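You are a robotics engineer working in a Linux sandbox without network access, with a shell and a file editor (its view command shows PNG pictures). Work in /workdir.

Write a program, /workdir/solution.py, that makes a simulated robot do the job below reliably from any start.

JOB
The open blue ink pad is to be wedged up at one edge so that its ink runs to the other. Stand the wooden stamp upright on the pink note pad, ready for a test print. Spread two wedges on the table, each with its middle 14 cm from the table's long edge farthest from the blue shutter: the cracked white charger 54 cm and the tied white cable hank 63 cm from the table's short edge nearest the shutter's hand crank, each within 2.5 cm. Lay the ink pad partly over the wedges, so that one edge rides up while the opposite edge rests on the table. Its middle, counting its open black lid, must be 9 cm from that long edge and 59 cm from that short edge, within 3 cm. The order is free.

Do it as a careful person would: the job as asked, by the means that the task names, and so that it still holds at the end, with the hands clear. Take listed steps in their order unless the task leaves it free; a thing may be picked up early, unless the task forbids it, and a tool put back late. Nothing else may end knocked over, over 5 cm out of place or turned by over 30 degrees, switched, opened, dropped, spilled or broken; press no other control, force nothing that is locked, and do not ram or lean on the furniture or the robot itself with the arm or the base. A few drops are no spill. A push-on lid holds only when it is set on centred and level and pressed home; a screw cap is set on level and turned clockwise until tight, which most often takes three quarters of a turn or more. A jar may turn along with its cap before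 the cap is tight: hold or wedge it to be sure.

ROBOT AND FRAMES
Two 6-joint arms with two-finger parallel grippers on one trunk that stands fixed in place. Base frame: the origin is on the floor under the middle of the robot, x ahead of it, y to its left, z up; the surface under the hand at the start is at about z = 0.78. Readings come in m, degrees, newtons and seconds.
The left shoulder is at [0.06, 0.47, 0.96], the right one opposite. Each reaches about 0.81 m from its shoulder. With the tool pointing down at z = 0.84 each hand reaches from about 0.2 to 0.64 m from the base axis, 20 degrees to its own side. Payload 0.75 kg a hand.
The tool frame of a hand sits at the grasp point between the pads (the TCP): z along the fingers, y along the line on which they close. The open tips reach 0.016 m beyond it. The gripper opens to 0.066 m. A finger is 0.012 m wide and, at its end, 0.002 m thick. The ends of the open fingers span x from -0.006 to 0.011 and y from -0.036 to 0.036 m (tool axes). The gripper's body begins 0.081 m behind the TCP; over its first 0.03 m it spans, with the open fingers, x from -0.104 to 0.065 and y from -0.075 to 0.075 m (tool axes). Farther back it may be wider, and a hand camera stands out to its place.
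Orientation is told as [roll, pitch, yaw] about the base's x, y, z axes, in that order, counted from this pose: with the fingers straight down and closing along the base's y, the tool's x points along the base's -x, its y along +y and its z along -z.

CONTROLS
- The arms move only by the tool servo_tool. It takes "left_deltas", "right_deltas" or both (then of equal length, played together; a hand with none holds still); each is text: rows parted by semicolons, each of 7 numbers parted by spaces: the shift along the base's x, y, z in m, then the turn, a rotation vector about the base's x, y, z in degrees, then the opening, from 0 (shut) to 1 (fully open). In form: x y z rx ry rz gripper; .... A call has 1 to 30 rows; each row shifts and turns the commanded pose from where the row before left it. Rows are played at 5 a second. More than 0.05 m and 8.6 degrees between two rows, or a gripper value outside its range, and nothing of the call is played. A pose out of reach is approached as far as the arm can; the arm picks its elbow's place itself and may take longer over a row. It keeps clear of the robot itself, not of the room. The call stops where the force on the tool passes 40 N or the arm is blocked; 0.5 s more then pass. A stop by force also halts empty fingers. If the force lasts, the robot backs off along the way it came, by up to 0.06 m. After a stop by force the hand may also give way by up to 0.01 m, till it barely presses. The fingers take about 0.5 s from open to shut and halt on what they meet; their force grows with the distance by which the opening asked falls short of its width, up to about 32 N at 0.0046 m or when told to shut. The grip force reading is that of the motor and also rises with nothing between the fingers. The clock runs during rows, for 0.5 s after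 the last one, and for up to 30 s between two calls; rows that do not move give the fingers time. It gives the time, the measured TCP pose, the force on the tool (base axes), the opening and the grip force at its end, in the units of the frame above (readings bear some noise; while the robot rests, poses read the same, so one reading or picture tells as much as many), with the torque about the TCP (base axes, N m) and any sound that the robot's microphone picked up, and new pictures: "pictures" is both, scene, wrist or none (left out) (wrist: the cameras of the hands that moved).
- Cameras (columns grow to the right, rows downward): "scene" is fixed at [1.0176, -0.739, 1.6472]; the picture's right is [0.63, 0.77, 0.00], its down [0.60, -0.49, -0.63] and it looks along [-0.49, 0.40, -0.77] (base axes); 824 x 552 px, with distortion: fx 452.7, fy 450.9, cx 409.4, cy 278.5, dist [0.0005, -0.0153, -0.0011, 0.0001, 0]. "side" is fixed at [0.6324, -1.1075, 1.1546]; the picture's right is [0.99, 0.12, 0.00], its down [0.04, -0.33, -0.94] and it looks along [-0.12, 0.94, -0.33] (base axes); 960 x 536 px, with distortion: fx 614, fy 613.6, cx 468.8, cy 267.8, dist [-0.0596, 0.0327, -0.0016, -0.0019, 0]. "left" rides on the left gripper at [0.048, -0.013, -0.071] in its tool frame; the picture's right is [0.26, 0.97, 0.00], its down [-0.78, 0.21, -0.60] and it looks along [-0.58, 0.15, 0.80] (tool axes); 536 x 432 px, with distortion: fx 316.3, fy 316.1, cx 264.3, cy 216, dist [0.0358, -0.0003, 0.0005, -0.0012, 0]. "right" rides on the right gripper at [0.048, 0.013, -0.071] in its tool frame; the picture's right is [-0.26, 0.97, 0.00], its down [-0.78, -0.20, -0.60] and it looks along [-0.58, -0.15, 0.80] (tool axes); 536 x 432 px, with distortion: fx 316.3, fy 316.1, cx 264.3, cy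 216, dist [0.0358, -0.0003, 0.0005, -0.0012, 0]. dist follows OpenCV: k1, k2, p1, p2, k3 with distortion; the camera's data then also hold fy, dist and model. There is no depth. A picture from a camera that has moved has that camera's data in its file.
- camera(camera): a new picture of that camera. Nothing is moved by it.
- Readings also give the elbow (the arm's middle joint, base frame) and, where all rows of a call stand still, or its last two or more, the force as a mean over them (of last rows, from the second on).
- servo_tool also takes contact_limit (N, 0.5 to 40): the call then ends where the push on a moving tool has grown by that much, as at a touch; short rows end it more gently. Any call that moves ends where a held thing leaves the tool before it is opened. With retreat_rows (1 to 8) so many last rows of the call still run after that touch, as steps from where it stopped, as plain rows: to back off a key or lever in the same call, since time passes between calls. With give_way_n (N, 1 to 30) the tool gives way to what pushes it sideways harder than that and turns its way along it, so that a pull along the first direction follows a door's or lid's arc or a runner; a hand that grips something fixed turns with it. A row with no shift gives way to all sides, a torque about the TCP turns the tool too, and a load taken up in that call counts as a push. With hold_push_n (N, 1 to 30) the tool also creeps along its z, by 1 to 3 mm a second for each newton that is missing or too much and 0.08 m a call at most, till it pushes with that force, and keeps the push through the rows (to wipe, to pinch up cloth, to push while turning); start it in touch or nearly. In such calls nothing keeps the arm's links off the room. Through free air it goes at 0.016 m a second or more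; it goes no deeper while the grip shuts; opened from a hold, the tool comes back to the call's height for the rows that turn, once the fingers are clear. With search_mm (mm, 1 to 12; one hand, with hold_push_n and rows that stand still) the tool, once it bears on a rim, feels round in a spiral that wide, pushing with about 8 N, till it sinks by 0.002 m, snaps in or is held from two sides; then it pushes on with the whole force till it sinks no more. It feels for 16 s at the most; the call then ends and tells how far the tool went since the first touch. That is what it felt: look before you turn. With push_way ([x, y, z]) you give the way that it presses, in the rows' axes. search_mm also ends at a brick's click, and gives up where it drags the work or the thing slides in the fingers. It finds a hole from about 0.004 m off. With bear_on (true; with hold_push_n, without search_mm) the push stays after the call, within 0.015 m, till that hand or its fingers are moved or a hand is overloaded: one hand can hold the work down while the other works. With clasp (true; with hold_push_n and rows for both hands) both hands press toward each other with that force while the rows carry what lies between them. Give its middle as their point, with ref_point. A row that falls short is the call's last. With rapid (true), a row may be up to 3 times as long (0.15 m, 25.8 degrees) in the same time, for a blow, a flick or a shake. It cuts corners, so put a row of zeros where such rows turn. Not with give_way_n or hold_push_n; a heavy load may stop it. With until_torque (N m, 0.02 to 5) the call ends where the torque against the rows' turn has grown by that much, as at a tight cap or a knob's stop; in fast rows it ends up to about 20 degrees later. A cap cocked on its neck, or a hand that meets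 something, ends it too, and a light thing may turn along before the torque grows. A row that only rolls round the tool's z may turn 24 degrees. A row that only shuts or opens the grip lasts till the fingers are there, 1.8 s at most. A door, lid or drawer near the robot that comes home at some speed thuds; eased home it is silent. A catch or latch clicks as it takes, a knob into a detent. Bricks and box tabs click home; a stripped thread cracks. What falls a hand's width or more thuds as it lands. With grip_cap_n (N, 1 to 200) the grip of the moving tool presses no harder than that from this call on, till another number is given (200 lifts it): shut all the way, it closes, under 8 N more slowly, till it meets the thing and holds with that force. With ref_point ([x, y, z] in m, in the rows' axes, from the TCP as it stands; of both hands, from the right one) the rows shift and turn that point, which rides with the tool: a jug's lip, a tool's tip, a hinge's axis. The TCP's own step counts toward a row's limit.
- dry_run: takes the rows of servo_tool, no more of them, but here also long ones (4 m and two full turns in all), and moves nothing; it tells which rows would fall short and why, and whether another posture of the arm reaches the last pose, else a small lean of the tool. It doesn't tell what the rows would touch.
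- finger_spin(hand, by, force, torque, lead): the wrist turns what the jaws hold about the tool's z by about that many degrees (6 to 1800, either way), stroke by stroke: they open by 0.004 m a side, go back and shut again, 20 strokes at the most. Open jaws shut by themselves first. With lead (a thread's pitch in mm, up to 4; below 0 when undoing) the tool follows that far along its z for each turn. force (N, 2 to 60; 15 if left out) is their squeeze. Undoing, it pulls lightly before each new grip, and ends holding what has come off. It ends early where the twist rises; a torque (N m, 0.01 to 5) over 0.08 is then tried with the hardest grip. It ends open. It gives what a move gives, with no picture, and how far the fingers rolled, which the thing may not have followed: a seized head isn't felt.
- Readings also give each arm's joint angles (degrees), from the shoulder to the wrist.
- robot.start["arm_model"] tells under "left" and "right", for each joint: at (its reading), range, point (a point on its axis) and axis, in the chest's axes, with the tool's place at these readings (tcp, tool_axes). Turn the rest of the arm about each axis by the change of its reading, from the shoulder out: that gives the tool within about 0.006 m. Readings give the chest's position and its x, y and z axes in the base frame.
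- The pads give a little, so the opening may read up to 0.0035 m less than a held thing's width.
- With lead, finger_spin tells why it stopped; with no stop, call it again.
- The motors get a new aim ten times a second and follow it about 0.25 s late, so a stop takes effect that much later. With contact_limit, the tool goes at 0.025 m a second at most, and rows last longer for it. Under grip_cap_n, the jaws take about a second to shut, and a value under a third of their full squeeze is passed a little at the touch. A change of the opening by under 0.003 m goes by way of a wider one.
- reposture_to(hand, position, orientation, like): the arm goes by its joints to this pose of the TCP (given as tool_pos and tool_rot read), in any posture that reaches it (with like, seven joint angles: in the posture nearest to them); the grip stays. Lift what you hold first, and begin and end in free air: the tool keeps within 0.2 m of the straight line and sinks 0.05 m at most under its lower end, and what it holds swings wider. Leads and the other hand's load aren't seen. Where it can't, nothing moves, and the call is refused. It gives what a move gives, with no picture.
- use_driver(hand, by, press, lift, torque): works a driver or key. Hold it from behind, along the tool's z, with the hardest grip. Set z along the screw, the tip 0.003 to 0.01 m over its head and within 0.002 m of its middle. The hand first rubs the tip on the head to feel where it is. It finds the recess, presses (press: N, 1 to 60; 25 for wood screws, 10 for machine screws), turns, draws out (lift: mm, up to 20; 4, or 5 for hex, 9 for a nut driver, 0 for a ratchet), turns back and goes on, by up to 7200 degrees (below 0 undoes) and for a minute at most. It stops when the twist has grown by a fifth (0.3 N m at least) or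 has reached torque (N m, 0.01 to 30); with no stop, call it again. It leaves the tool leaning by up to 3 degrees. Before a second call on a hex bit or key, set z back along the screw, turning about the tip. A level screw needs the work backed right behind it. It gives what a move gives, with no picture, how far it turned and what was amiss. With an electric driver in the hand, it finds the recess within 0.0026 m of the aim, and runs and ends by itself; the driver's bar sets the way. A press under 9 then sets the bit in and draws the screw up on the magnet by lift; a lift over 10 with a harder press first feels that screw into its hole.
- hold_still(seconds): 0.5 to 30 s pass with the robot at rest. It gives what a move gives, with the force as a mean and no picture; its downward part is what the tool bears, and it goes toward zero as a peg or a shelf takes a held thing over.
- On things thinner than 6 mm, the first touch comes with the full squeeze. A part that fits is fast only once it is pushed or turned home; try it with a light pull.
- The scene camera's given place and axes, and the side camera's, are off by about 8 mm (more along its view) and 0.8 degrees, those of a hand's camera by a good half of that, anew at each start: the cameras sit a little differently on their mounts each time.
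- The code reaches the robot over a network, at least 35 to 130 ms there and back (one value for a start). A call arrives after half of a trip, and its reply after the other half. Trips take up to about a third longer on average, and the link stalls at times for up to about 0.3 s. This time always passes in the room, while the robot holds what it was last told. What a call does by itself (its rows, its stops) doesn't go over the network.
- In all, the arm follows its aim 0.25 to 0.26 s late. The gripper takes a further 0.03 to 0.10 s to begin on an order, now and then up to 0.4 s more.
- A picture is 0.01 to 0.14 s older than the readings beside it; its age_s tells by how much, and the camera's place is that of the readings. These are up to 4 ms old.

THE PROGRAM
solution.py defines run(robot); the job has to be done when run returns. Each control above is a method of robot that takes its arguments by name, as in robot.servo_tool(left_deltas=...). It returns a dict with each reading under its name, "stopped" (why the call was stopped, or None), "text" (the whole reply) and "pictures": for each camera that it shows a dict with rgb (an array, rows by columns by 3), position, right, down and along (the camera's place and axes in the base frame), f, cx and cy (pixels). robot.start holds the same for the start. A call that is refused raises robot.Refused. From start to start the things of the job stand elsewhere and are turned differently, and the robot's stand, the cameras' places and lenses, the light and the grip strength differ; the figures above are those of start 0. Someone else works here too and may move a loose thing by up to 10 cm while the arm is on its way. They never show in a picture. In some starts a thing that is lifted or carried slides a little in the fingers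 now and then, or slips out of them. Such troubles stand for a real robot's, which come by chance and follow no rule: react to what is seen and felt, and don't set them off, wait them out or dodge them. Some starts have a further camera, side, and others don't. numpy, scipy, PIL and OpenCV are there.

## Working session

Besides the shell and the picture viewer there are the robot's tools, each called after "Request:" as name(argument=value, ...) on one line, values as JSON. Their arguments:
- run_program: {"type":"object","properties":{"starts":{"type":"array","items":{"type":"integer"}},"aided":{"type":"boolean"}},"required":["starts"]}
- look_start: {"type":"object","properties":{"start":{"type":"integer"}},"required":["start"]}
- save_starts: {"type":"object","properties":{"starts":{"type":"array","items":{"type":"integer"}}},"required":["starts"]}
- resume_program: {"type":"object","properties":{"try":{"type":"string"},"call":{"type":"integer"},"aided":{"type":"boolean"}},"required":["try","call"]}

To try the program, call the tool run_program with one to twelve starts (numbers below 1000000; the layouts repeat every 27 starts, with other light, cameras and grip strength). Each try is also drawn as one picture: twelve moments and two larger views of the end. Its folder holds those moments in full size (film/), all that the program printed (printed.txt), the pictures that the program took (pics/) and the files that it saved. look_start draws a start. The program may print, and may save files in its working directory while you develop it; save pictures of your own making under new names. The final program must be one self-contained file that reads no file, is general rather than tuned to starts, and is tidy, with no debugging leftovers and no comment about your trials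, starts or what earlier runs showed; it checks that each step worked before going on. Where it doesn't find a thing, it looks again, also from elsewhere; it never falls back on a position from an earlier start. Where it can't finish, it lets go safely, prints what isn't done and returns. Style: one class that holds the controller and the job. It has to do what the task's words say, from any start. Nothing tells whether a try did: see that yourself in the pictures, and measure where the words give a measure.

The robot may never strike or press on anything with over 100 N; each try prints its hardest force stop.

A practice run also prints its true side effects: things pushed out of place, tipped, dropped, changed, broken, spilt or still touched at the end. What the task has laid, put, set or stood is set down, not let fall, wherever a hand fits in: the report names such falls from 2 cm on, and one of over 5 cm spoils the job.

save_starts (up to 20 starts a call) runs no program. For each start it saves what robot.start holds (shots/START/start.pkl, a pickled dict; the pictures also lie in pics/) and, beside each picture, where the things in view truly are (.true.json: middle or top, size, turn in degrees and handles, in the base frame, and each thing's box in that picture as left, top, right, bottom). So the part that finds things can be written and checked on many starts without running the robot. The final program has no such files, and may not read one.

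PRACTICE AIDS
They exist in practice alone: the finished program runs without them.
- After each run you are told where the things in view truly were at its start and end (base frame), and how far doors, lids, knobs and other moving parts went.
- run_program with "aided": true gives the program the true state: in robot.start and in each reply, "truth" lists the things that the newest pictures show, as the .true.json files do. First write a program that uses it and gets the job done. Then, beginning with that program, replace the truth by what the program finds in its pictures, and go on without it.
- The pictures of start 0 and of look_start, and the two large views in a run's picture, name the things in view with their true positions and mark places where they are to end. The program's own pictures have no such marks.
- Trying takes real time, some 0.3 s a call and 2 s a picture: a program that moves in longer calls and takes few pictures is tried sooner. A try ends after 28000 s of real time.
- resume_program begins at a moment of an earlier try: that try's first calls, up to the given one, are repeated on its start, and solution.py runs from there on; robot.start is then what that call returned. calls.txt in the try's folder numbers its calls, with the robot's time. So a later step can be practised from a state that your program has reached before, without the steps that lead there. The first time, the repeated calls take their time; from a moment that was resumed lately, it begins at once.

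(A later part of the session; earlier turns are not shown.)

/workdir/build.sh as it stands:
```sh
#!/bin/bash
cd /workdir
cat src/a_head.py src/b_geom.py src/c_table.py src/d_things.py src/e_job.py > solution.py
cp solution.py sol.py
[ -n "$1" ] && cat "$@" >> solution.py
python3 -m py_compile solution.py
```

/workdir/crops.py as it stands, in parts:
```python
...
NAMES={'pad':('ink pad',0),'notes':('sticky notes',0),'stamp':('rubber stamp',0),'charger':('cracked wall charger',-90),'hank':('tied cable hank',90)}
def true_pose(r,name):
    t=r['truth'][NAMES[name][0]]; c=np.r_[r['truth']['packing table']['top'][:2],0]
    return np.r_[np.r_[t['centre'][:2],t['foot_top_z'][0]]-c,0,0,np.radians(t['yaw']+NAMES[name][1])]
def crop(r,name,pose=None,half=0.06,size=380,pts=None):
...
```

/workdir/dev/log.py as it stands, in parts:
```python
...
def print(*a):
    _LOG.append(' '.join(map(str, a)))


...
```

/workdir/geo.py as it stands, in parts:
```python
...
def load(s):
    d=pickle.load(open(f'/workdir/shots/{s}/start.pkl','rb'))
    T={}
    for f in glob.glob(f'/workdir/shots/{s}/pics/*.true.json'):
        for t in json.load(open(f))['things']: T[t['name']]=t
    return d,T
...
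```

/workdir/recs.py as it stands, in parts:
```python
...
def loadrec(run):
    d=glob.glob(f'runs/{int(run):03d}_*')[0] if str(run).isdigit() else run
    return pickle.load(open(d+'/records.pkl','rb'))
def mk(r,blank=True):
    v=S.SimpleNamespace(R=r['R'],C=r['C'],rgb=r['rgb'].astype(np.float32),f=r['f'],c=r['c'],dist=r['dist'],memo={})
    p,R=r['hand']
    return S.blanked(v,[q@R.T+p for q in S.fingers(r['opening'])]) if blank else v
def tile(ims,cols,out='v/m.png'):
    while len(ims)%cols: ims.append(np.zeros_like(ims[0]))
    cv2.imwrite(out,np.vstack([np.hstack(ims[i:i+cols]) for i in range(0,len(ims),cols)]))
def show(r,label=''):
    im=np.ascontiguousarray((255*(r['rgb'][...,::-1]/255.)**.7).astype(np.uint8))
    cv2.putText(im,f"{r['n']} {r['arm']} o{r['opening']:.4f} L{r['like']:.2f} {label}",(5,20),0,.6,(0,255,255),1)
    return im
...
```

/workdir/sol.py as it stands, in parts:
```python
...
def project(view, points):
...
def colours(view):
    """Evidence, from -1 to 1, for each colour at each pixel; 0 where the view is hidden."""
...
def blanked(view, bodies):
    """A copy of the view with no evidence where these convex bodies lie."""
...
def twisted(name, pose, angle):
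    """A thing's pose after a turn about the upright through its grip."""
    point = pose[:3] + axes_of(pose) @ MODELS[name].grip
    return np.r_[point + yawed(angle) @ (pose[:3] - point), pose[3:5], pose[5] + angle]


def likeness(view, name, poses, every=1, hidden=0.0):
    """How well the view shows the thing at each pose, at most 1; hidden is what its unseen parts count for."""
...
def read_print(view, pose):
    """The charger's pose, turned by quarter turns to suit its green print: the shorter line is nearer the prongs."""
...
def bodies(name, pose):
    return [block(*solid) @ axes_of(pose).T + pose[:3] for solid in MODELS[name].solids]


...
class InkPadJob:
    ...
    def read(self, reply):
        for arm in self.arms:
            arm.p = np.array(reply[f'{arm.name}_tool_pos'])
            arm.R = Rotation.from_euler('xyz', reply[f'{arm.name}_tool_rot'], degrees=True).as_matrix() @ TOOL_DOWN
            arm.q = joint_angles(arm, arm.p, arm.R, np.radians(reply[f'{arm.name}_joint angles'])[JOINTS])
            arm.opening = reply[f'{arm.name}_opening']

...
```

```bash
cd /workdir && awk '/DROPPED stamp/{f=1} f' runs/023_start2/log.txt | grep -v "    move\|let go\|descend" | sed 's/ r0 p0//; s/  */ /g' | cut -c1-130 | head -120
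```

```text
DROPPED stamp 0.7 [-216. -282. 796.] tilt 89 yaw -68.0
Looking again, because forced drop.
[91 223s] spot scene stamp 0.83/0.83 -210 -306 16 r90 p0 y-67 | err 3 -4 -0 y1 tilt89 
[93 232s] spot hand stamp -0.64/-0.57 None loc 0.89
[95 237s] spot hand stamp 0.95/0.95 -209 -302 16 r90 p0 y-71 | err 4 -0 -0 y-3 tilt89 loc 0.88
[95 237s] survey pad -240 200 69 y0 | err -1 0 -0 y0 tilt0; stamp -209 -302 16 r90 p0 y-71 | err 4 -0 -0 y-3 tilt89 undone ['stamp
[98 248s] spot hand charger 0.66/0.80 -234 68 13 r-0 p0 y-83 | err -1 -3 -0 y2 tilt0 loc 0.89
[98 248s] spot hand hank 0.65/0.65 -249 -21 8 y-173 | err 0 -2 -0 y-180 tilt0 loc 0.89
[100 254s] spot hand pad 0.94/0.97 -241 200 69 y0 | err -2 0 -0 y0 tilt0 loc 0.94
[100 254s] pick pad left skew 0 lean 0 roll 0 [ 30. 35. 77. 1. 67. -61.]
[102 261s] spot hand pad 0.43/0.76 -241 200 69 y1 | err -2 0 -0 y1 tilt0 loc 0.91
[108 272s] held 0.0020
DROPPED pad 0.45 [-265. 25. 804.] tilt 13 yaw -5.0
Looking again, because forced drop.
[116 284s] spot scene pad -0.38/-0.38 None 
[116 284s] spot scene charger 0.15/0.63 -227 83 13 y-78 | err 6 11 -0 y7 tilt0 
[116 284s] spot scene hank 0.46/0.46 -54 -420 8 y121 | err 197 -341 -0 y127 tilt0 
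[118 293s] spot hand pad -0.48/-0.45 None loc 0.94
[121 301s] spot hand pad 0.00/0.00 None loc 0.87
[123 307s] spot hand pad 0.00/0.00 None loc 0.87
[125 314s] spot hand pad 0.00/0.00 None loc 0.95
[127 322s] spot hand pad 0.00/0.00 None loc 0.93
[129 329s] spot hand pad 0.82/0.93 -264 5 24 r12 p-1 y-5 | err -2 0 -0 y-0 tilt13 loc 0.95
[131 335s] spot hand pad 0.72/0.88 -264 5 24 r12 p-1 y-5 | err -2 0 -0 y-0 tilt13 loc 0.93
[134 348s] spot hand charger 0.27/0.56 -233 68 13 r-0 p0 y-83 | err -0 -4 -0 y2 tilt0 loc 0.92
[137 360s] spot hand hank 0.70/0.75 -251 -80 8 y175 | err 0 -1 -0 y-179 tilt0 loc 0.93
[137 360s] survey pad -264 5 24 r12 p-1 y-5 | err -2 0 -0 y-0 tilt13; stamp -209 -302 16 r90 p0 y-71 | err 4 -0 -0 y-3 tilt89; han
[141 372s] spot hand pad 0.82/0.92 -265 6 24 r12 p-1 y-5 | err -3 1 -0 y-0 tilt13 loc 0.94
[141 372s] pick pad right skew 0 lean 12 roll -1 [ 56. 49. 59. 7. 62. -33.]
[143 379s] spot hand pad 0.58/0.82 -264 5 24 r12 p-1 y-5 | err -2 -0 -0 y0 tilt13 loc 0.91
[150 391s] held 0.0023
[152 397s] put pad -110 -150 8 y0 
[161 414s] spot hand pad 0.94/0.97 -112 -149 8 y-0 | err -1 -1 -0 y-0 tilt0 loc 0.91
[163 421s] survey pad -112 -149 8 y-0 | err -1 -1 -0 y-0 tilt0; stamp -209 -302 16 r90 p0 y-71 | err 4 -0 -0 y-3 tilt89; hank -251
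[167 439s] spot hand hank 0.82/0.82 -251 -82 8 y172 | err -1 -0 -0 y180 tilt0 loc 0.93
[167 439s] pick hank right skew 0 lean 13 roll 0 [ 50. 43. 76. -13. 56. 64.]
[169 447s] spot hand hank 0.67/0.69 -251 -83 8 y173 | err -1 -1 -0 y-179 tilt0 loc 0.82
[174 458s] held 0.0176
[176 461s] put hank -249 -21 8 y-174 
[184 477s] spot hand hank 0.83/0.83 -250 -17 8 y-174 | err -0 -0 -0 y180 tilt0 loc 0.94
[186 483s] survey pad -112 -149 8 y-0 | err -1 -1 -0 y-0 tilt0; stamp -209 -302 16 r90 p0 y-71 | err 4 -0 -0 y-3 tilt89 undone ['s
[188 497s] spot hand charger 0.84/0.86 -235 72 13 r-0 p0 y-85 | err -1 -1 -0 y1 tilt0 loc 0.92
[188 497s] spot hand hank 0.57/0.71 -250 -17 8 y-174 | err -0 -0 -0 y-180 tilt0 loc 0.92
[190 503s] spot hand pad 0.94/0.97 -112 -149 8 r-0 p0 y0 | err -1 -1 -0 y0 tilt0 loc 0.91
[190 503s] pick pad right skew 0 lean 0 roll 0 [ 37. 55. 51. 0. 75. 125.]
[192 512s] spot hand pad 0.47/0.79 -109 -148 8 r-0 p0 y-2 | err 2 -0 -0 y-2 tilt0 loc -0.62
[199 525s] held 0.0019
[202 533s] put pad -291 24 23 r0 p16 y-174 
 [203] STOP stopped in row 19 (right hand): the force on the tool passed its limit at 40 N (the readings are from after the stop);
Looking again, because the right arm stopped: stopped in row 19 (right hand): the force on the tool passed its limit at 40 N (the 
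[209 552s] spot scene pad -0.50/-0.50 None 
[209 552s] spot scene hank 0.44/0.44 -66 -431 8 y148 | err 184 -414 -0 y142 tilt0 
[211 562s] spot hand pad -0.43/-0.38 None loc 0.92
[213 568s] spot hand pad 0.00/0.00 None loc 0.87
[215 575s] spot hand pad 0.00/0.00 None loc 0.88
[217 583s] spot hand pad 0.00/0.00 None loc 0.94
[219 590s] spot hand pad 0.00/0.00 None loc 0.93
[221 597s] spot hand pad 0.62/0.82 -291 28 21 r-8 p-3 y-171 | err -0 -2 -2 y5 tilt16 loc 0.94
[223 603s] spot hand pad 0.67/0.83 -291 27 22 r-6 p7 y-174 | err -0 -3 -1 y2 tilt16 loc 0.92
[225 608s] spot hand hank 0.20/0.68 -252 -18 8 y-175 | err -2 -1 -0 y179 tilt0 loc 0.91
[225 608s] survey pad -291 27 22 r-6 p7 y-174 | err -0 -3 -1 y2 tilt16; stamp -209 -302 16 r90 p0 y-71 | err 4 -0 -0 y-3 tilt89 un
[227 616s] spot hand charger 0.29/0.69 -235 71 13 r-0 p0 y-84 | err -2 -2 -0 y2 tilt0 loc 0.94
[227 616s] spot hand hank 0.10/0.64 -261 -24 8 y-173 | err -11 -7 -0 y-179 tilt0 loc 0.94
[229 621s] spot hand pad 0.73/0.89 -291 28 23 r-0 p15 y-175 | err 0 -2 -0 y1 tilt16 loc 0.94
[229 621s] pick pad right skew 0 lean 15 roll -15 [ 55. 58. 40. -12. 73. -38.]
[231 628s] spot hand pad 0.33/0.73 -293 27 23 r-0 p15 y-176 | err -2 -3 -0 y0 tilt16 loc 0.89
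[237 639s] held 0.0018
[239 642s] put pad -298 24 23 r0 p16 y-179 
[249 661s] spot hand pad 0.74/0.90 -298 23 23 r0 p16 y-178 | err 0 -3 1 y-0 tilt15 loc 0.94
[251 668s] spot scene hank 0.12/0.55 -256 -13 8 y-179 | err -23 3 -0 y168 tilt0 
[253 678s] spot hand hank 0.14/0.65 -263 -28 8 y-172 | err -30 -12 -0 y175 tilt0 loc 0.91
[253 678s] survey stamp -209 -302 16 r90 p0 y-71 | err 4 -0 -0 y-3 tilt89; hank -263 -28 8 y-172 | err -30 -12 -0 y175 tilt0 undon
[257 692s] spot hand pad 0.74/0.89 -298 23 23 r-1 p15 y-178 | err 0 -3 1 y0 tilt15 loc 0.94
[257 692s] pick pad right skew 0 lean 15 roll -15 [ 56. 55. 47. -12. 70. -35.]
[259 699s] spot hand pad 0.33/0.73 -295 24 23 r-1 p15 y-179 | err 3 -2 1 y-1 tilt15 loc 0.91
[266 711s] held 0.0021
[268 721s] put pad -110 -150 8 y0 
[278 743s] spot hand pad 0.94/0.97 -111 -153 8 r-0 p0 y0 | err -2 -0 -0 y0 tilt0 loc 0.90
[280 750s] spot scene hank 0.82/0.82 -234 -16 8 y9 | err -1 0 -0 y-4 tilt0 
[282 759s] spot hand hank 0.79/0.79 -234 -16 8 y12 | err -1 -0 -0 y-1 tilt0 loc 0.92
[282 759s] survey pad -111 -153 8 r-0 p0 y0 | err -2 -0 -0 y0 tilt0; stamp -209 -302 16 r90 p0 y-71 | err 4 -0 -0 y-3 tilt89; hank
[286 771s] spot hand hank 0.82/0.82 -233 -16 8 y13 | err -0 -0 -0 y0 tilt0 loc 0.94
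[286 771s] pick hank right skew 0 lean 13 roll 0 [52. 54. 55. -9. 62. 40.]
[288 778s] spot hand hank 0.74/0.74 -232 -16 8 y13 | err 1 -0 -0 y-0 tilt0 loc 0.85
[294 789s] held 0.0184
[296 792s] put hank -249 -21 8 y6 
[305 810s] spot hand hank 0.83/0.83 -249 -19 8 r-0 p0 y5 | err -0 -0 -0 y-0 tilt0 loc 0.94
[307 817s] survey pad -111 -153 8 r-0 p0 y0 | err -2 -0 -0 y0 tilt0; stamp -209 -302 16 r90 p0 y-71 | err 4 -0 -0 y-3 tilt89 undon
[309 832s] spot hand charger 0.84/0.87 -232 73 13 r-0 p0 y-82 | err -2 -2 -0 y0 tilt0 loc 0.92
[309 832s] spot hand hank 0.57/0.71 -248 -20 8 r-0 p0 y5 | err 1 -1 -0 y-0 tilt0 loc 0.92
[311 839s] spot hand pad 0.95/0.98 -110 -154 8 y-0 | err -1 -1 -0 y-0 tilt0 loc 0.91
[311 839s] pick pad right skew 0 lean 0 roll 0 [ 36. 55. 52. 0. 74. 124.]
[313 849s] spot hand pad 0.42/0.77 -108 -152 8 y-0 | err 1 1 -0 y-0 tilt0 loc -0.63
[320 862s] held 0.0024
[323 870s] put pad -289 24 23 r0 p16 y-174 
[333 891s] spot hand pad 0.74/0.89 -292 22 23 r0 p16 y-175 | err -0 -2 1 y-0 tilt16 loc 0.93
[335 898s] survey stamp -209 -302 16 r90 p0 y-71 | err 4 -0 -0 y-3 tilt89 undone ['stamp']
[339 920s] spot hand stamp 0.93/0.93 -208 -302 16 r90 p0 y-69 | err 5 -0 -0 y-1 tilt89 loc 0.88
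[339 920s] pick stamp right skew 0 lean 0 roll 0 [ 22. 28. 100. 1. 52. -1.]
[341 930s] spot hand stamp 0.94/0.94 -209 -302 16 r90 p0 y-70 | err 4 0 -0 y-2 tilt89 loc 0.87
[346 940s] held 0.0299
[348 947s] put stamp -310 -139 16 r90 p0 y0 
[356 964s] spot hand stamp 0.91/0.91 -312 -140 16 r90 p0 y3 | err -1 1 -0 y-0 tilt89 loc 0.90
[358 969s] survey stamp -312 -140 16 r90 p0 y3 | err -1 1 -0 y-0 tilt89 undone ['stamp']
[360 983s] spot hand notes 1.00/1.00 -248 -261 5 r-0 p0 y-73 | err 1 -3 -0 y1 tilt0 loc 0.91
[362 987s] spot hand stamp 0.91/0.91 -312 -140 16 r90 p0 y4 | err -1 1 -0 y1 tilt89 loc 0.89
[362 987s] pick stamp right skew 0 lean 33 roll 0 [ 32. 27. 114. 55. 37. -107.]
[364 1001s] spot hand stamp 0.91/0.97 -311 -138 16 r90 p0 y2 | err 0 3 -0 y-1 tilt89 loc -0.54
[369 1011s] held 0.0291
[371 1018s] spot hand notes 0.20/0.68 -249 -260 5 r-0 p0 y-72 | err 0 -2 -0 y2 tilt0 loc 0.79
[371 1018s] put stamp -248 -261 49 r-0 p0 y17 
[380 1038s] spot hand stamp 0.94/0.94 -247 -260 49 r-0 p0 y15 | err 1 -1 -0 y-2 tilt0 loc 0.93
[382 1044s] survey undone []
The job is done.
cpu 313 s, robot 1044 s, calls 382
SCORE charger 10,5 z13 t0 y-82 | hank -9,1 z8 t0 y5 | stamp 0,-1 z49 t0 y17 | pad -2,4 z22 t16 y-175
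```

```bash
cd /workdir && grep -v "    move\|let go\|descend" runs/023_start1/log.txt | sed 's/ r0 p0//; s/  */ /g' | cut -c1-150 | sed -n '1,26p;58,80p'
```

```text
plan {'pad': (0.6, 0), 'stamp': (0.5, -0.6)}
[4 8s] survey pad -181 238 69 y0 | err -1 0 -0 y0 tilt0; notes -225 -287 5 r0 p0 y-136 | err -1 -2 -0 y-90 tilt0; stamp -72 -252 39 r0 p0 y-115 | err 
[8 26s] spot hand charger 0.90/0.90 -146 -143 13 y155 | err -2 -1 -0 y-0 tilt0 loc 0.94
[8 26s] pick charger right skew 0 lean 33 roll -7 [ 45. 53. 61. -35. 65. 86.]
[10 33s] spot hand charger 0.54/0.54 -139 -156 13 y-118 | err 5 -14 -0 y87 tilt0 loc 0.79
Looking again, because the charger has moved.
[13 41s] survey pad -181 238 69 y0 | err -1 0 -0 y0 tilt0; stamp -72 -252 39 r0 p0 y-115 | err -1 -1 -0 y180 tilt0; charger -139 -156 13 r0 p0 y-118 |
[17 55s] spot hand charger 0.87/0.87 -146 -143 13 y154 | err -2 -1 -0 y-1 tilt0 loc 0.94
[17 55s] pick charger right skew 0 lean 33 roll -7 [ 44. 53. 61. -34. 66. 85.]
[19 62s] spot hand charger 0.47/0.49 -139 -155 13 y-117 | err 5 -13 -0 y88 tilt0 loc 0.81
Looking again, because the charger has moved.
[22 70s] survey pad -181 238 69 y0 | err -1 0 -0 y0 tilt0; stamp -72 -252 39 r0 p0 y-115 | err -1 -1 -0 y180 tilt0; charger -139 -155 13 r0 p0 y-117 |
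[26 85s] spot hand charger 0.91/0.91 -146 -143 13 y154 | err -2 -1 -0 y-1 tilt0 loc 0.95
[26 85s] pick charger right skew 0 lean 33 roll -7 [ 44. 53. 60. -34. 67. 86.]
[28 92s] spot hand charger 0.47/0.48 -139 -155 13 y-117 | err 5 -13 -0 y88 tilt0 loc 0.82
Looking again, because the charger has moved.
[31 100s] survey pad -181 238 69 y0 | err -1 0 -0 y0 tilt0; stamp -72 -252 39 r0 p0 y-115 | err -1 -1 -0 y180 tilt0; charger -139 -155 13 r0 p0 y-117 
[35 114s] spot hand charger 0.91/0.91 -146 -143 13 y154 | err -2 -1 -0 y-1 tilt0 loc 0.95
[35 114s] pick charger right skew 0 lean 33 roll -7 [ 44. 53. 60. -34. 66. 85.]
[37 121s] spot hand charger 0.83/0.84 -145 -141 13 y157 | err -1 1 -0 y2 tilt0 loc 0.81
[41 129s] held 0.0466
[43 136s] put charger -234 71 13 y-84 
[52 151s] spot hand charger 0.82/0.82 -236 69 13 y-86 | err -2 -3 -0 y0 tilt0 loc 0.92
[54 158s] survey pad -181 238 69 y0 | err -1 0 -0 y0 tilt0; stamp -72 -252 39 r0 p0 y-115 | err -1 -1 -0 y180 tilt0; hank -94 54 8 r0 p0 y-180 | err -
[58 172s] spot hand hank 0.75/0.75 -93 54 8 y-179 | err 0 -1 -0 y-179 tilt0 loc 0.95
[58 172s] pick hank left skew 0 lean 39 roll 0 [ 46. 60. 50. -35. 48. 66.]
[142 357s] survey pad -179 238 69 y-1 | err -3 1 -0 y0 tilt0 undone ['pad']
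[144 367s] spot hand charger 0.67/0.85 -236 72 13 y-86 | err -2 0 -0 y0 tilt0 loc 0.88
[144 367s] spot hand hank 0.69/0.69 -250 -19 8 y6 | err 0 -2 -0 y0 tilt0 loc 0.88
[146 373s] spot hand pad 0.97/0.99 -177 238 69 y-0 | err -1 1 -0 y1 tilt0 loc 0.95
[146 373s] pick pad left skew 0 lean 0 roll -0 [ 22. 44. 60. 3. 77. -69.]
[148 380s] spot hand pad 0.53/0.81 -178 238 69 y0 | err -2 1 -0 y1 tilt0 loc 0.90
[154 391s] held 0.0021
DROPPED pad 0.6 [-314. 44. 801.] tilt 14 yaw 10.0
Looking again, because forced drop.
[162 405s] spot scene pad 0.42/0.42 -267 83 69 r-0 p0 y8 | err 44 28 48 y-2 tilt14 
[164 413s] spot hand pad -0.45/-0.42 None loc 0.96
[166 418s] spot hand pad 0.65/0.81 -312 56 22 r-1 p-15 y10 | err -1 1 1 y-0 tilt14 loc 0.92
[166 418s] survey pad -312 56 22 r-1 p-15 y10 | err -1 1 1 y-0 tilt14 undone ['pad']
[168 423s] spot hand charger 0.34/0.70 -237 69 13 y-86 | err -2 -2 -0 y0 tilt0 loc 0.89
[168 423s] spot hand hank 0.44/0.69 -249 -22 8 y12 | err 0 -1 -0 y1 tilt0 loc 0.89
[170 428s] spot hand pad 0.67/0.84 -310 56 21 r-0 p-13 y10 | err 1 1 0 y0 tilt14 loc 0.90
[170 428s] pick pad left skew 0 lean 13 roll 13 [ 51. 39. 78. -11. 58. -23.]
[172 434s] spot hand pad 0.31/0.72 -313 57 21 r-0 p-13 y9 | err -2 2 0 y-1 tilt14 loc 0.87
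[179 445s] held 0.0022
[181 448s] put pad -292 24 23 r0 p-16 y8 
[192 467s] spot hand pad 0.67/0.83 -294 20 23 r0 p-16 y10 | err 1 2 1 y2 tilt15 loc 0.90
[194 474s] survey undone []
The job is done.
```

```bash
cd /workdir && cat recs.py; sed -n 1,40p t23.py
```

```text
import pickle,sys,glob,numpy as np,cv2
import sol as S
def loadrec(run):
    d=glob.glob(f'runs/{int(run):03d}_*')[0] if str(run).isdigit() else run
    return pickle.load(open(d+'/records.pkl','rb'))
def mk(r,blank=True):
    v=S.SimpleNamespace(R=r['R'],C=r['C'],rgb=r['rgb'].astype(np.float32),f=r['f'],c=r['c'],dist=r['dist'],memo={})
    p,R=r['hand']
    return S.blanked(v,[q@R.T+p for q in S.fingers(r['opening'])]) if blank else v
def tile(ims,cols,out='v/m.png'):
    while len(ims)%cols: ims.append(np.zeros_like(ims[0]))
    cv2.imwrite(out,np.vstack([np.hstack(ims[i:i+cols]) for i in range(0,len(ims),cols)]))
def show(r,label=''):
    im=np.ascontiguousarray((255*(r['rgb'][...,::-1]/255.)**.7).astype(np.uint8))
    cv2.putText(im,f"{r['n']} {r['arm']} o{r['opening']:.4f} L{r['like']:.2f} {label}",(5,20),0,.6,(0,255,255),1)
    return im
if __name__=='__main__':
    D=loadrec(sys.argv[1]); a,b=int(sys.argv[2]),int(sys.argv[3])
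    ims=[show(r) for r in D['records'] if a<=r['n']<=b]
    tile(ims,min(len(ims),int(sys.argv[4]) if len(sys.argv)>4 else 3))
import recs, glob, sys, numpy as np, sol as S, cv2
from crops import true_pose
ims=[]
for run in sorted(glob.glob('runs/016_*')):
    D=recs.loadrec(run); r=D['records'][-1]; t=r['truth']['ink pad']; v=recs.mk(r)
    v=S.blanked(v,[b for o in ('charger','hank') for b in S.bodies(o,r['poses'][o])])
    p=true_pose(r,'pad'); p[4]=-np.radians(t['tilt']); p[2]=t['centre'][2]; p[:3]-=S.axes_of(p)@(0,0,.008)
    fit,e=max((S.search(v,'pad',p[:2]-.14,p[:2]+.14,rest) for rest in S.InkPadJob.rests(None,'pad')),key=S.first)
    e2=S.rest_pad(v,e.copy())
    print(run,np.round(1000*(e-p)[:3]),np.round(np.degrees(e-p)[3:]),'|',np.round(1000*(e2-p)[:3]),np.round(np.degrees(e2-p)[3:]),[round(float(S.likeness(v,'pad',x[None],hidden=S.UNSEEN)[0]),2) for x in (p,e,e2)])
    im=recs.show(r)
    for pose,col in ((p,(0,255,0)),(e2,(0,0,255))):
        for q in S.project(v,np.r_[S.rim(0.102,0.062,0.014,y=-0.037),S.rim(0.11,0.144,0.0)]@S.axes_of(pose).T+pose[:3]): cv2.circle(im,tuple(int(x) for x in q),1,col,-1)
    ims.append(im)
recs.tile(ims,4)
```

```bash
cd /workdir && ./build.sh && cat crops.py | head -20; cat > t25.py <<'E'
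import recs, glob, sys, numpy as np, sol as S, cv2, pickle, os
from crops import true_pose
from PIL import Image
cases=[]
for run in sorted(glob.glob('runs/01[6-9]_*')+glob.glob('runs/02[0-3]_*')):
    if not os.path.exists(run+'/records.pkl'): continue
    D=recs.loadrec(run)
    for r in D['records']:
        t=r['truth'].get('ink pad')
        if r['load'] or 'pad' not in r['poses'] or not t or t['tilt']<10 or r['poses']['pad'][2]>.81 or r['opening']<.06: continue
        if r['hand'][0][2]<.89: continue
        p=r['poses']['pad']
        if np.linalg.norm((true_pose(r,'pad')-p)[:2])>.008: continue
        cases.append((run,r))
print(len(cases))
pickle.dump(cases,open('/tmp/hidden.pkl','wb'))
ims=[]
for run,r in cases[::len(cases)//12][:12]:
    v=recs.mk(r); v=S.blanked(v,S.bodies('pad',r['poses']['pad']))
    p=true_pose(r,'hank'); c=S.project(v,p[:3]+(0.01,0.04,0.01)).astype(int)
    im=recs.show(r); ev=(127+127*S.colours(v)['light']).astype(np.uint8)[...,None].repeat(3,2)
    out=[]
    for x in (im,ev):
        x=cv2.copyMakeBorder(x,100,100,100,100,0)[c[1]+20:c[1]+180,c[0]:c[0]+200]; out.append(cv2.resize(x,(260,208)))
    ims.append(np.hstack(out))
recs.tile(ims,3,'/tmp/m.png')
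E
python3 t25.py
```

```text
import recs, numpy as np, sol as S, cv2, sys
NAMES={'pad':('ink pad',0),'notes':('sticky notes',0),'stamp':('rubber stamp',0),'charger':('cracked wall charger',-90),'hank':('tied cable hank',90)}
def true_pose(r,name):
    t=r['truth'][NAMES[name][0]]; c=np.r_[r['truth']['packing table']['top'][:2],0]
    return np.r_[np.r_[t['centre'][:2],t['foot_top_z'][0]]-c,0,0,np.radians(t['yaw']+NAMES[name][1])]
def crop(r,name,pose=None,half=0.06,size=380,pts=None):
    v=recs.mk(r); pose=true_pose(r,name) if pose is None else pose
    c=S.project(v,pose[:3]+(0,0,.012)); d=np.linalg.norm(pose[:3]-v.C); h=half/d*316
    M=np.array([[size/2/h,0,size/2-c[0]*size/2/h],[0,size/2/h,size/2-c[1]*size/2/h]])
    im=cv2.warpAffine(np.ascontiguousarray((255*(r['rgb'][...,::-1]/255.)**.7).astype(np.uint8)),M,(size,size),flags=cv2.INTER_CUBIC)
    if pts is not None:
        for q in S.project(v,pts@S.axes_of(pose).T+pose[:3]):
            cv2.circle(im,tuple(int(x) for x in M@np.r_[q,1]),1,(0,0,255),-1)
    cv2.putText(im,f"{r['n']}",(5,20),0,.6,(0,255,255),1)
    return im
if __name__=='__main__':
    ims=[]
    for s,ns in ((1,(8,10,25,75)),(7,(8,24,78)),(10,(59,75,81,94,113)),(5,(8,21,70))):
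        D=recs.loadrec(f'runs/015_start{s}')
        for r in D['records']:
104
```

View /tmp/m.png

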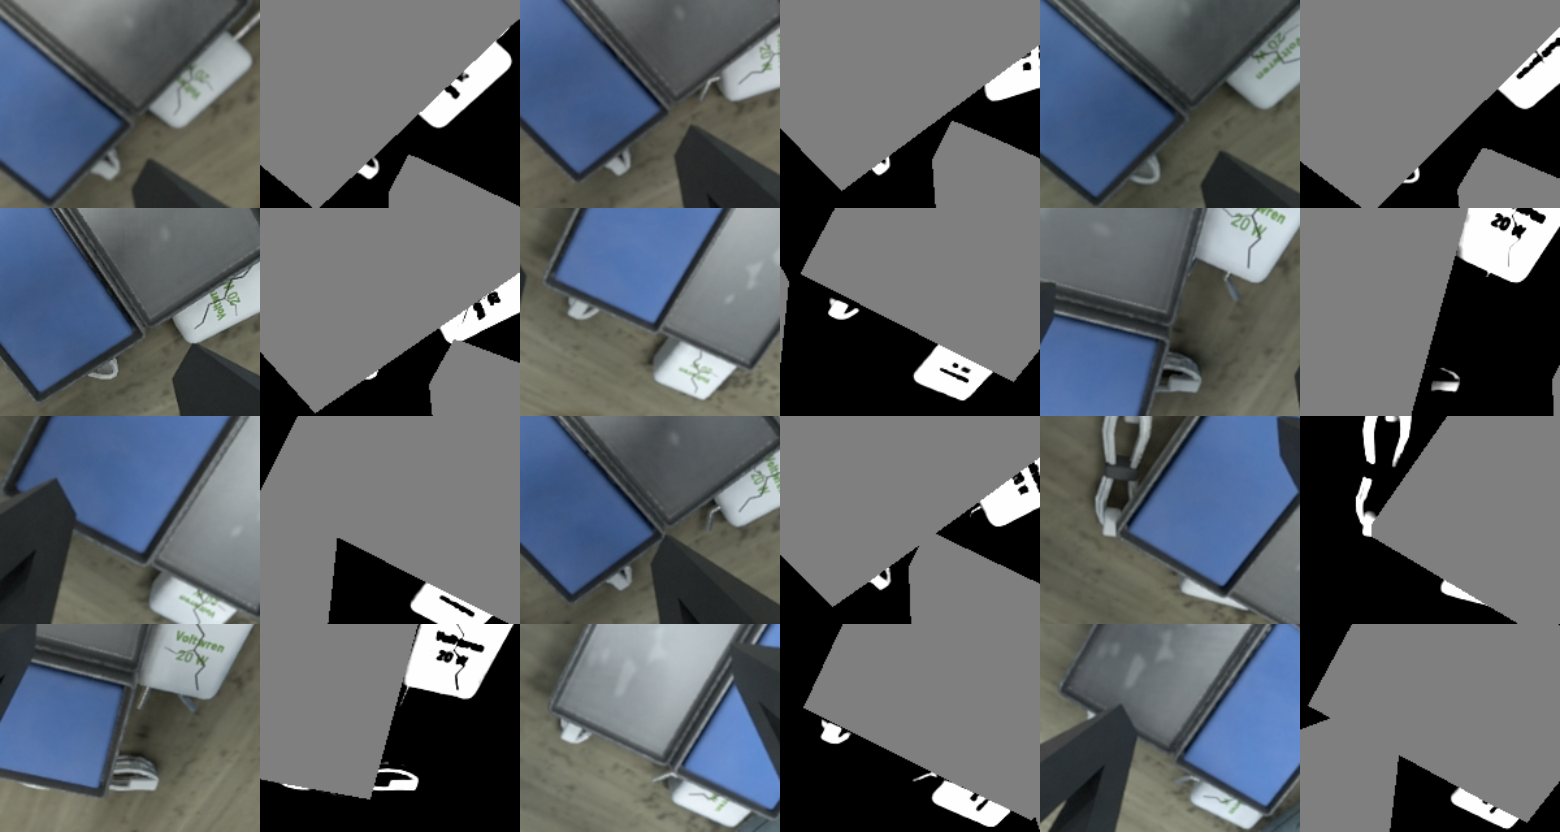

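```bash
cd /workdir && cat > t26.py <<'E'
import recs, numpy as np, sol as S, pickle
from crops import true_pose
cases=pickle.load(open('/tmp/hidden.pkl','rb'))[::2]
def refine(view,name,pose,hidden,lam,spread=(0.003,0.003,0,0,0,0.04),rounds=9):
    random,scatter,start=np.random.default_rng(0),np.diag(np.square(spread)),pose
    for _ in range(rounds):
        poses=random.multivariate_normal(pose,scatter,160)
        pen=lam*(((poses-start)/(np.array(spread)+1e-6))**2).sum(1)
        best=poses[np.argsort(S.likeness(view,name,poses,hidden=hidden)-pen)[-20:]]
        pose,scatter=best.mean(0),0.3*scatter+0.7*np.cov(best.T)
    return S.likeness(view,name,pose[None],hidden=S.UNSEEN)[0],pose
views=[(S.blanked(recs.mk(r),S.bodies('pad',r['poses']['pad'])),r) for run,r in cases]
for name in ('hank','charger'):
  for h,lam in ((.6,0),(.6,.002),(.3,.002),(0,.002),(.3,.005),(0,.005)):
    out=[]
    for off in (0,-.015,.015):
        E=[];F=[]
        for v,r in views:
            p=true_pose(r,name); f,e=refine(v,name,p+(off,0,0,0,0,0),h,lam); E.append((e-p)[[0,1,5]]*(1000,1000,57.3)); F.append(f)
        E=np.array(E); out.append('m %4.0f %3.0f %3.0f s %2.0f %2.0f %2.0f max %2.0f f%.2f'%(*E.mean(0),*E.std(0),np.hypot(E[:,0],E[:,1]).max(),np.median(F)))
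    print(name,h,lam,' | '.join(out),flush=True)
E
python3 t26.py
```

```text
hank 0.6 0 m   -2  -5   2 s  5  5  5 max 19 f0.64 | m  -10  -3   0 s  9 11  6 max 59 f0.64 | m    6  -1  -1 s  7  5  4 max 25 f0.61
hank 0.6 0.002 m   -1  -1  -0 s  2  1  1 max  7 f0.63 | m  -11   0  -0 s  6  3  1 max 28 f0.63 | m    7  -2  -0 s  6  4  2 max 23 f0.60
hank 0.3 0.002 m   -0  -2   0 s  1  2  1 max  8 f0.63 | m  -10  -1  -0 s  5  3  1 max 26 f0.63 | m    7  -2   0 s  6  3  2 max 20 f0.60
hank 0 0.002 m    0  -2   0 s  1  2  2 max  9 f0.63 | m   -8  -2  -0 s  5  3  1 max 19 f0.63 | m    8  -2   0 s  6  3  2 max 22 f0.58
hank 0.3 0.005 m   -0  -1  -0 s  1  1  1 max  4 f0.63 | m  -11  -0  -0 s  4  3  1 max 22 f0.62 | m    7  -2  -0 s  5  2  1 max 19 f0.58
hank 0 0.005 m    0  -1  -0 s  1  1  1 max  4 f0.63 | m   -9  -1  -0 s  4  2  1 max 18 f0.63 | m    9  -2  -0 s  5  3  1 max 22 f0.57
charger 0.6 0 m   -2  -0  -1 s  1  2  2 max  5 f0.71 | m  -11  -1  -1 s  8  5  3 max 34 f0.65 | m    6   0  -1 s  4  2  2 max 14 f0.60
charger 0.6 0.002 m   -2  -1  -0 s  1  1  2 max  5 f0.71 | m  -12  -1  -0 s  6  2  1 max 26 f0.63 | m    8   0  -0 s  3  2  1 max 15 f0.59
charger 0.3 0.002 m   -2  -1  -0 s  1  1  2 max  5 f0.71 | m   -9  -1  -0 s  6  2  2 max 21 f0.65 | m    8   0  -0 s  4  2  1 max 15 f0.59
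charger 0 0.002 m   -1  -0  -1 s  1  1  2 max  5 f0.70 | m   -7  -1  -1 s  5  2  2 max 19 f0.66 | m   10   1   0 s  3  2  2 max 15 f0.57
charger 0.3 0.005 m   -2  -0  -0 s  1  1  1 max  5 f0.71 | m  -10  -1  -0 s  5  2  1 max 19 f0.64 | m   10   0  -0 s  3  2  1 max 15 f0.58
charger 0 0.005 m   -1  -0  -0 s  1  1  1 max  5 f0.71 | m   -9  -1  -0 s  5  2  1 max 19 f0.64 | m   11   1  -0 s  3  2  1 max 15 f0.57
```

```bash
cd /workdir && grep -H "Looking again" runs/01[5-9]*/log.txt runs/02*/log.txt | grep -v "forced\|not followed" | cut -c1-130 | sed 's/log.txt:Looking again, because//' | uniq -c; cat > t27.py <<'E'
import recs,glob,os,numpy as np
from crops import true_pose,NAMES
for run in sorted(glob.glob('runs/01[5-9]_*')+glob.glob('runs/020_*')):
    if not os.path.exists(run+'/records.pkl'): continue
    R=recs.loadrec(run)['records']; log=open(run+'/log.txt').read().split('\n')
    picks=[(int(l[1:].split()[0]),l.split()[3]) for l in log if '] pick ' in l]
    for a,b in zip(R,R[1:]):
        for k,(n,_) in NAMES.items():
            if n in a['truth'] and n in b['truth']:
                d=np.linalg.norm(np.array(a['truth'][n]['centre'])-b['truth'][n]['centre'])
                last=[p for p in picks if p[0]<=a['n']]
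                if d>.012 and not (last and last[-1][1]==k and a['n']-last[-1][0]>0 and a['n']-last[-1][0]<14): print(run[5:],k,a['n'],b['n'],round(1000*d),'handled before' if any(p[1]==k for p in last) else '', last[-1:] )
E
python3 t27.py
```

```text
      1 runs/015_start10/ the fingers missed the charger.
      1 runs/015_start5/ the fingers missed the charger.
      1 runs/016_start3/ the fingers missed the hank.
      1 runs/016_start6/ the hank has moved.
      1 runs/016_start9/ the charger has moved.
      1 runs/017_start15/ row 1 steps farther than a row can; nothing moved.
      1 runs/017_start15/ the fingers missed the hank.
      1 runs/017_start16/ the charger has moved.
      1 runs/017_start17/ the stamp has moved.
      1 runs/017_start19/ the charger has moved.
      1 runs/017_start20/ the fingers missed the pad.
      1 runs/017_start21/ the hank is not where it was.
      1 runs/017_start22/ the right arm stopped: stopped in row 2 (right hand): the held thing left the tool
      1 runs/017_start23/ the hank is not where it was.
      1 runs/018_start25/ the fingers missed the hank.
      1 runs/018_start5/ it found no way there; nothing moved.
      1 runs/018_start5/ the hank has moved.
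      1 runs/019_start18/ the right arm stopped: stopped in row 7 (right hand): the held thing left the tool
      1 runs/019_start18/ the right arm stopped: stopped in row 2 (right hand): the held thing left the tool
      1 runs/020_start1/ the charger has moved.
      1 runs/020_start18/ the right arm stopped: stopped in row 10 (right hand): the held thing left the too
      1 runs/020_start18/ the right arm stopped: stopped in row 11 (right hand): the held thing left the too
      1 runs/020_start18/ the left arm stopped: stopped in row 3 (left hand): the force on the tool passed i
      3 runs/021_start1/ the charger has moved.
      3 runs/021_start1/ the fingers missed the pad.
      1 runs/021_start7/ the hank has moved.
      3 runs/023_start1/ the charger has moved.
      1 runs/023_start1/ the left arm stopped: stopped in row 5 (left hand): the held thing left the tool; t
      1 runs/023_start2/ the right arm stopped: stopped in row 19 (right hand): the force on the tool passed
016_start6 hank 30 32 89 handled before [(30, 'hank')]
016_start9 charger 8 10 71 handled before [(8, 'charger')]
017_start16 charger 8 10 59 handled before [(8, 'charger')]
017_start21 hank 32 34 89 handled before [(32, 'hank')]
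017_start23 hank 52 54 67 handled before [(52, 'hank')]
018_start5 hank 35 37 79 handled before [(35, 'hank')]
020_start1 charger 8 10 72 handled before [(8, 'charger')]
020_start1 pad 101 117 37 handled before [(87, 'pad')]
020_start1 pad 137 153 42 handled before [(123, 'pad')]
020_start18 pad 132 149 37 handled before [(118, 'pad')]
020_start18 pad 170 186 39 handled before [(155, 'pad')]
020_start5 pad 127 143 45 handled before [(113, 'pad')]
```

```bash
cd /workdir && cat > t28.py <<'E'
import recs,glob,os,numpy as np,sol as S,cv2
from crops import true_pose,crop
rows=[];ims=[]
for run in sorted(glob.glob('runs/01[5-9]_*')+glob.glob('runs/02*_*')):
    if not os.path.exists(run+'/records.pkl'): continue
    for r in recs.loadrec(run)['records']:
        if r['load'] or 'cracked wall charger' not in r['truth'] or r['like']<=0 or 'charger' not in r['poses']: continue
        p=true_pose(r,'charger')
        if np.linalg.norm(p[:3]-r['C'])>.3: continue
        v=recs.mk(r); v=S.blanked(v,[b for o in ('pad','stamp','hank','box','stack') if o in r['poses'] for b in S.bodies(o,r['poses'][o])])
        if S.likeness(v,'charger',p[None])[0]<.35: continue
        f,e=S.refine(v,'charger',p,hidden=S.UNSEEN); g=S.read_print(v,e)
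        if g is e: continue
        fits=[S.refine(v,'charger',S.twisted('charger',e,k*np.pi/2),hidden=S.UNSEEN)[0] for k in (1,2,3)]
        k=int(np.round((g[5]-e[5])/(np.pi/2)))%4
        rows.append((k,f,*fits))
        if k: print(run,r['n'],k,np.round([f,*fits],2),round(np.linalg.norm(p[:3]-r['C']),3)); ims.append(crop(r,'charger',half=.05,size=260))
rows=np.array(rows); print(len(rows),'fit gain of wrong turns: pct',np.percentile(rows[:,2:]-rows[:,1:2],[1,10,50,90,99,100],axis=0).round(2).T)
recs.tile(ims,5,'/tmp/m.png')
E
python3 t28.py
```

```text
runs/021_start1 10 1 [0.87 0.54 0.9  0.54] 0.163
runs/021_start1 19 1 [0.8  0.47 0.78 0.47] 0.159
runs/021_start1 28 1 [0.78 0.48 0.78 0.48] 0.16
runs/021_start8 29 1 [0.79 0.48 0.64 0.48] 0.209
runs/023_start1 10 1 [0.87 0.54 0.91 0.54] 0.163
runs/023_start1 19 1 [0.8  0.49 0.8  0.49] 0.16
runs/023_start1 28 1 [0.79 0.48 0.8  0.48] 0.162
233 fit gain of wrong turns: pct [[-0.36 -0.33 -0.28 -0.18 -0.02  0.01]
 [-0.15 -0.15 -0.12  0.01  0.04  0.06]
 [-0.36 -0.32 -0.27 -0.15 -0.05  0.12]]
```

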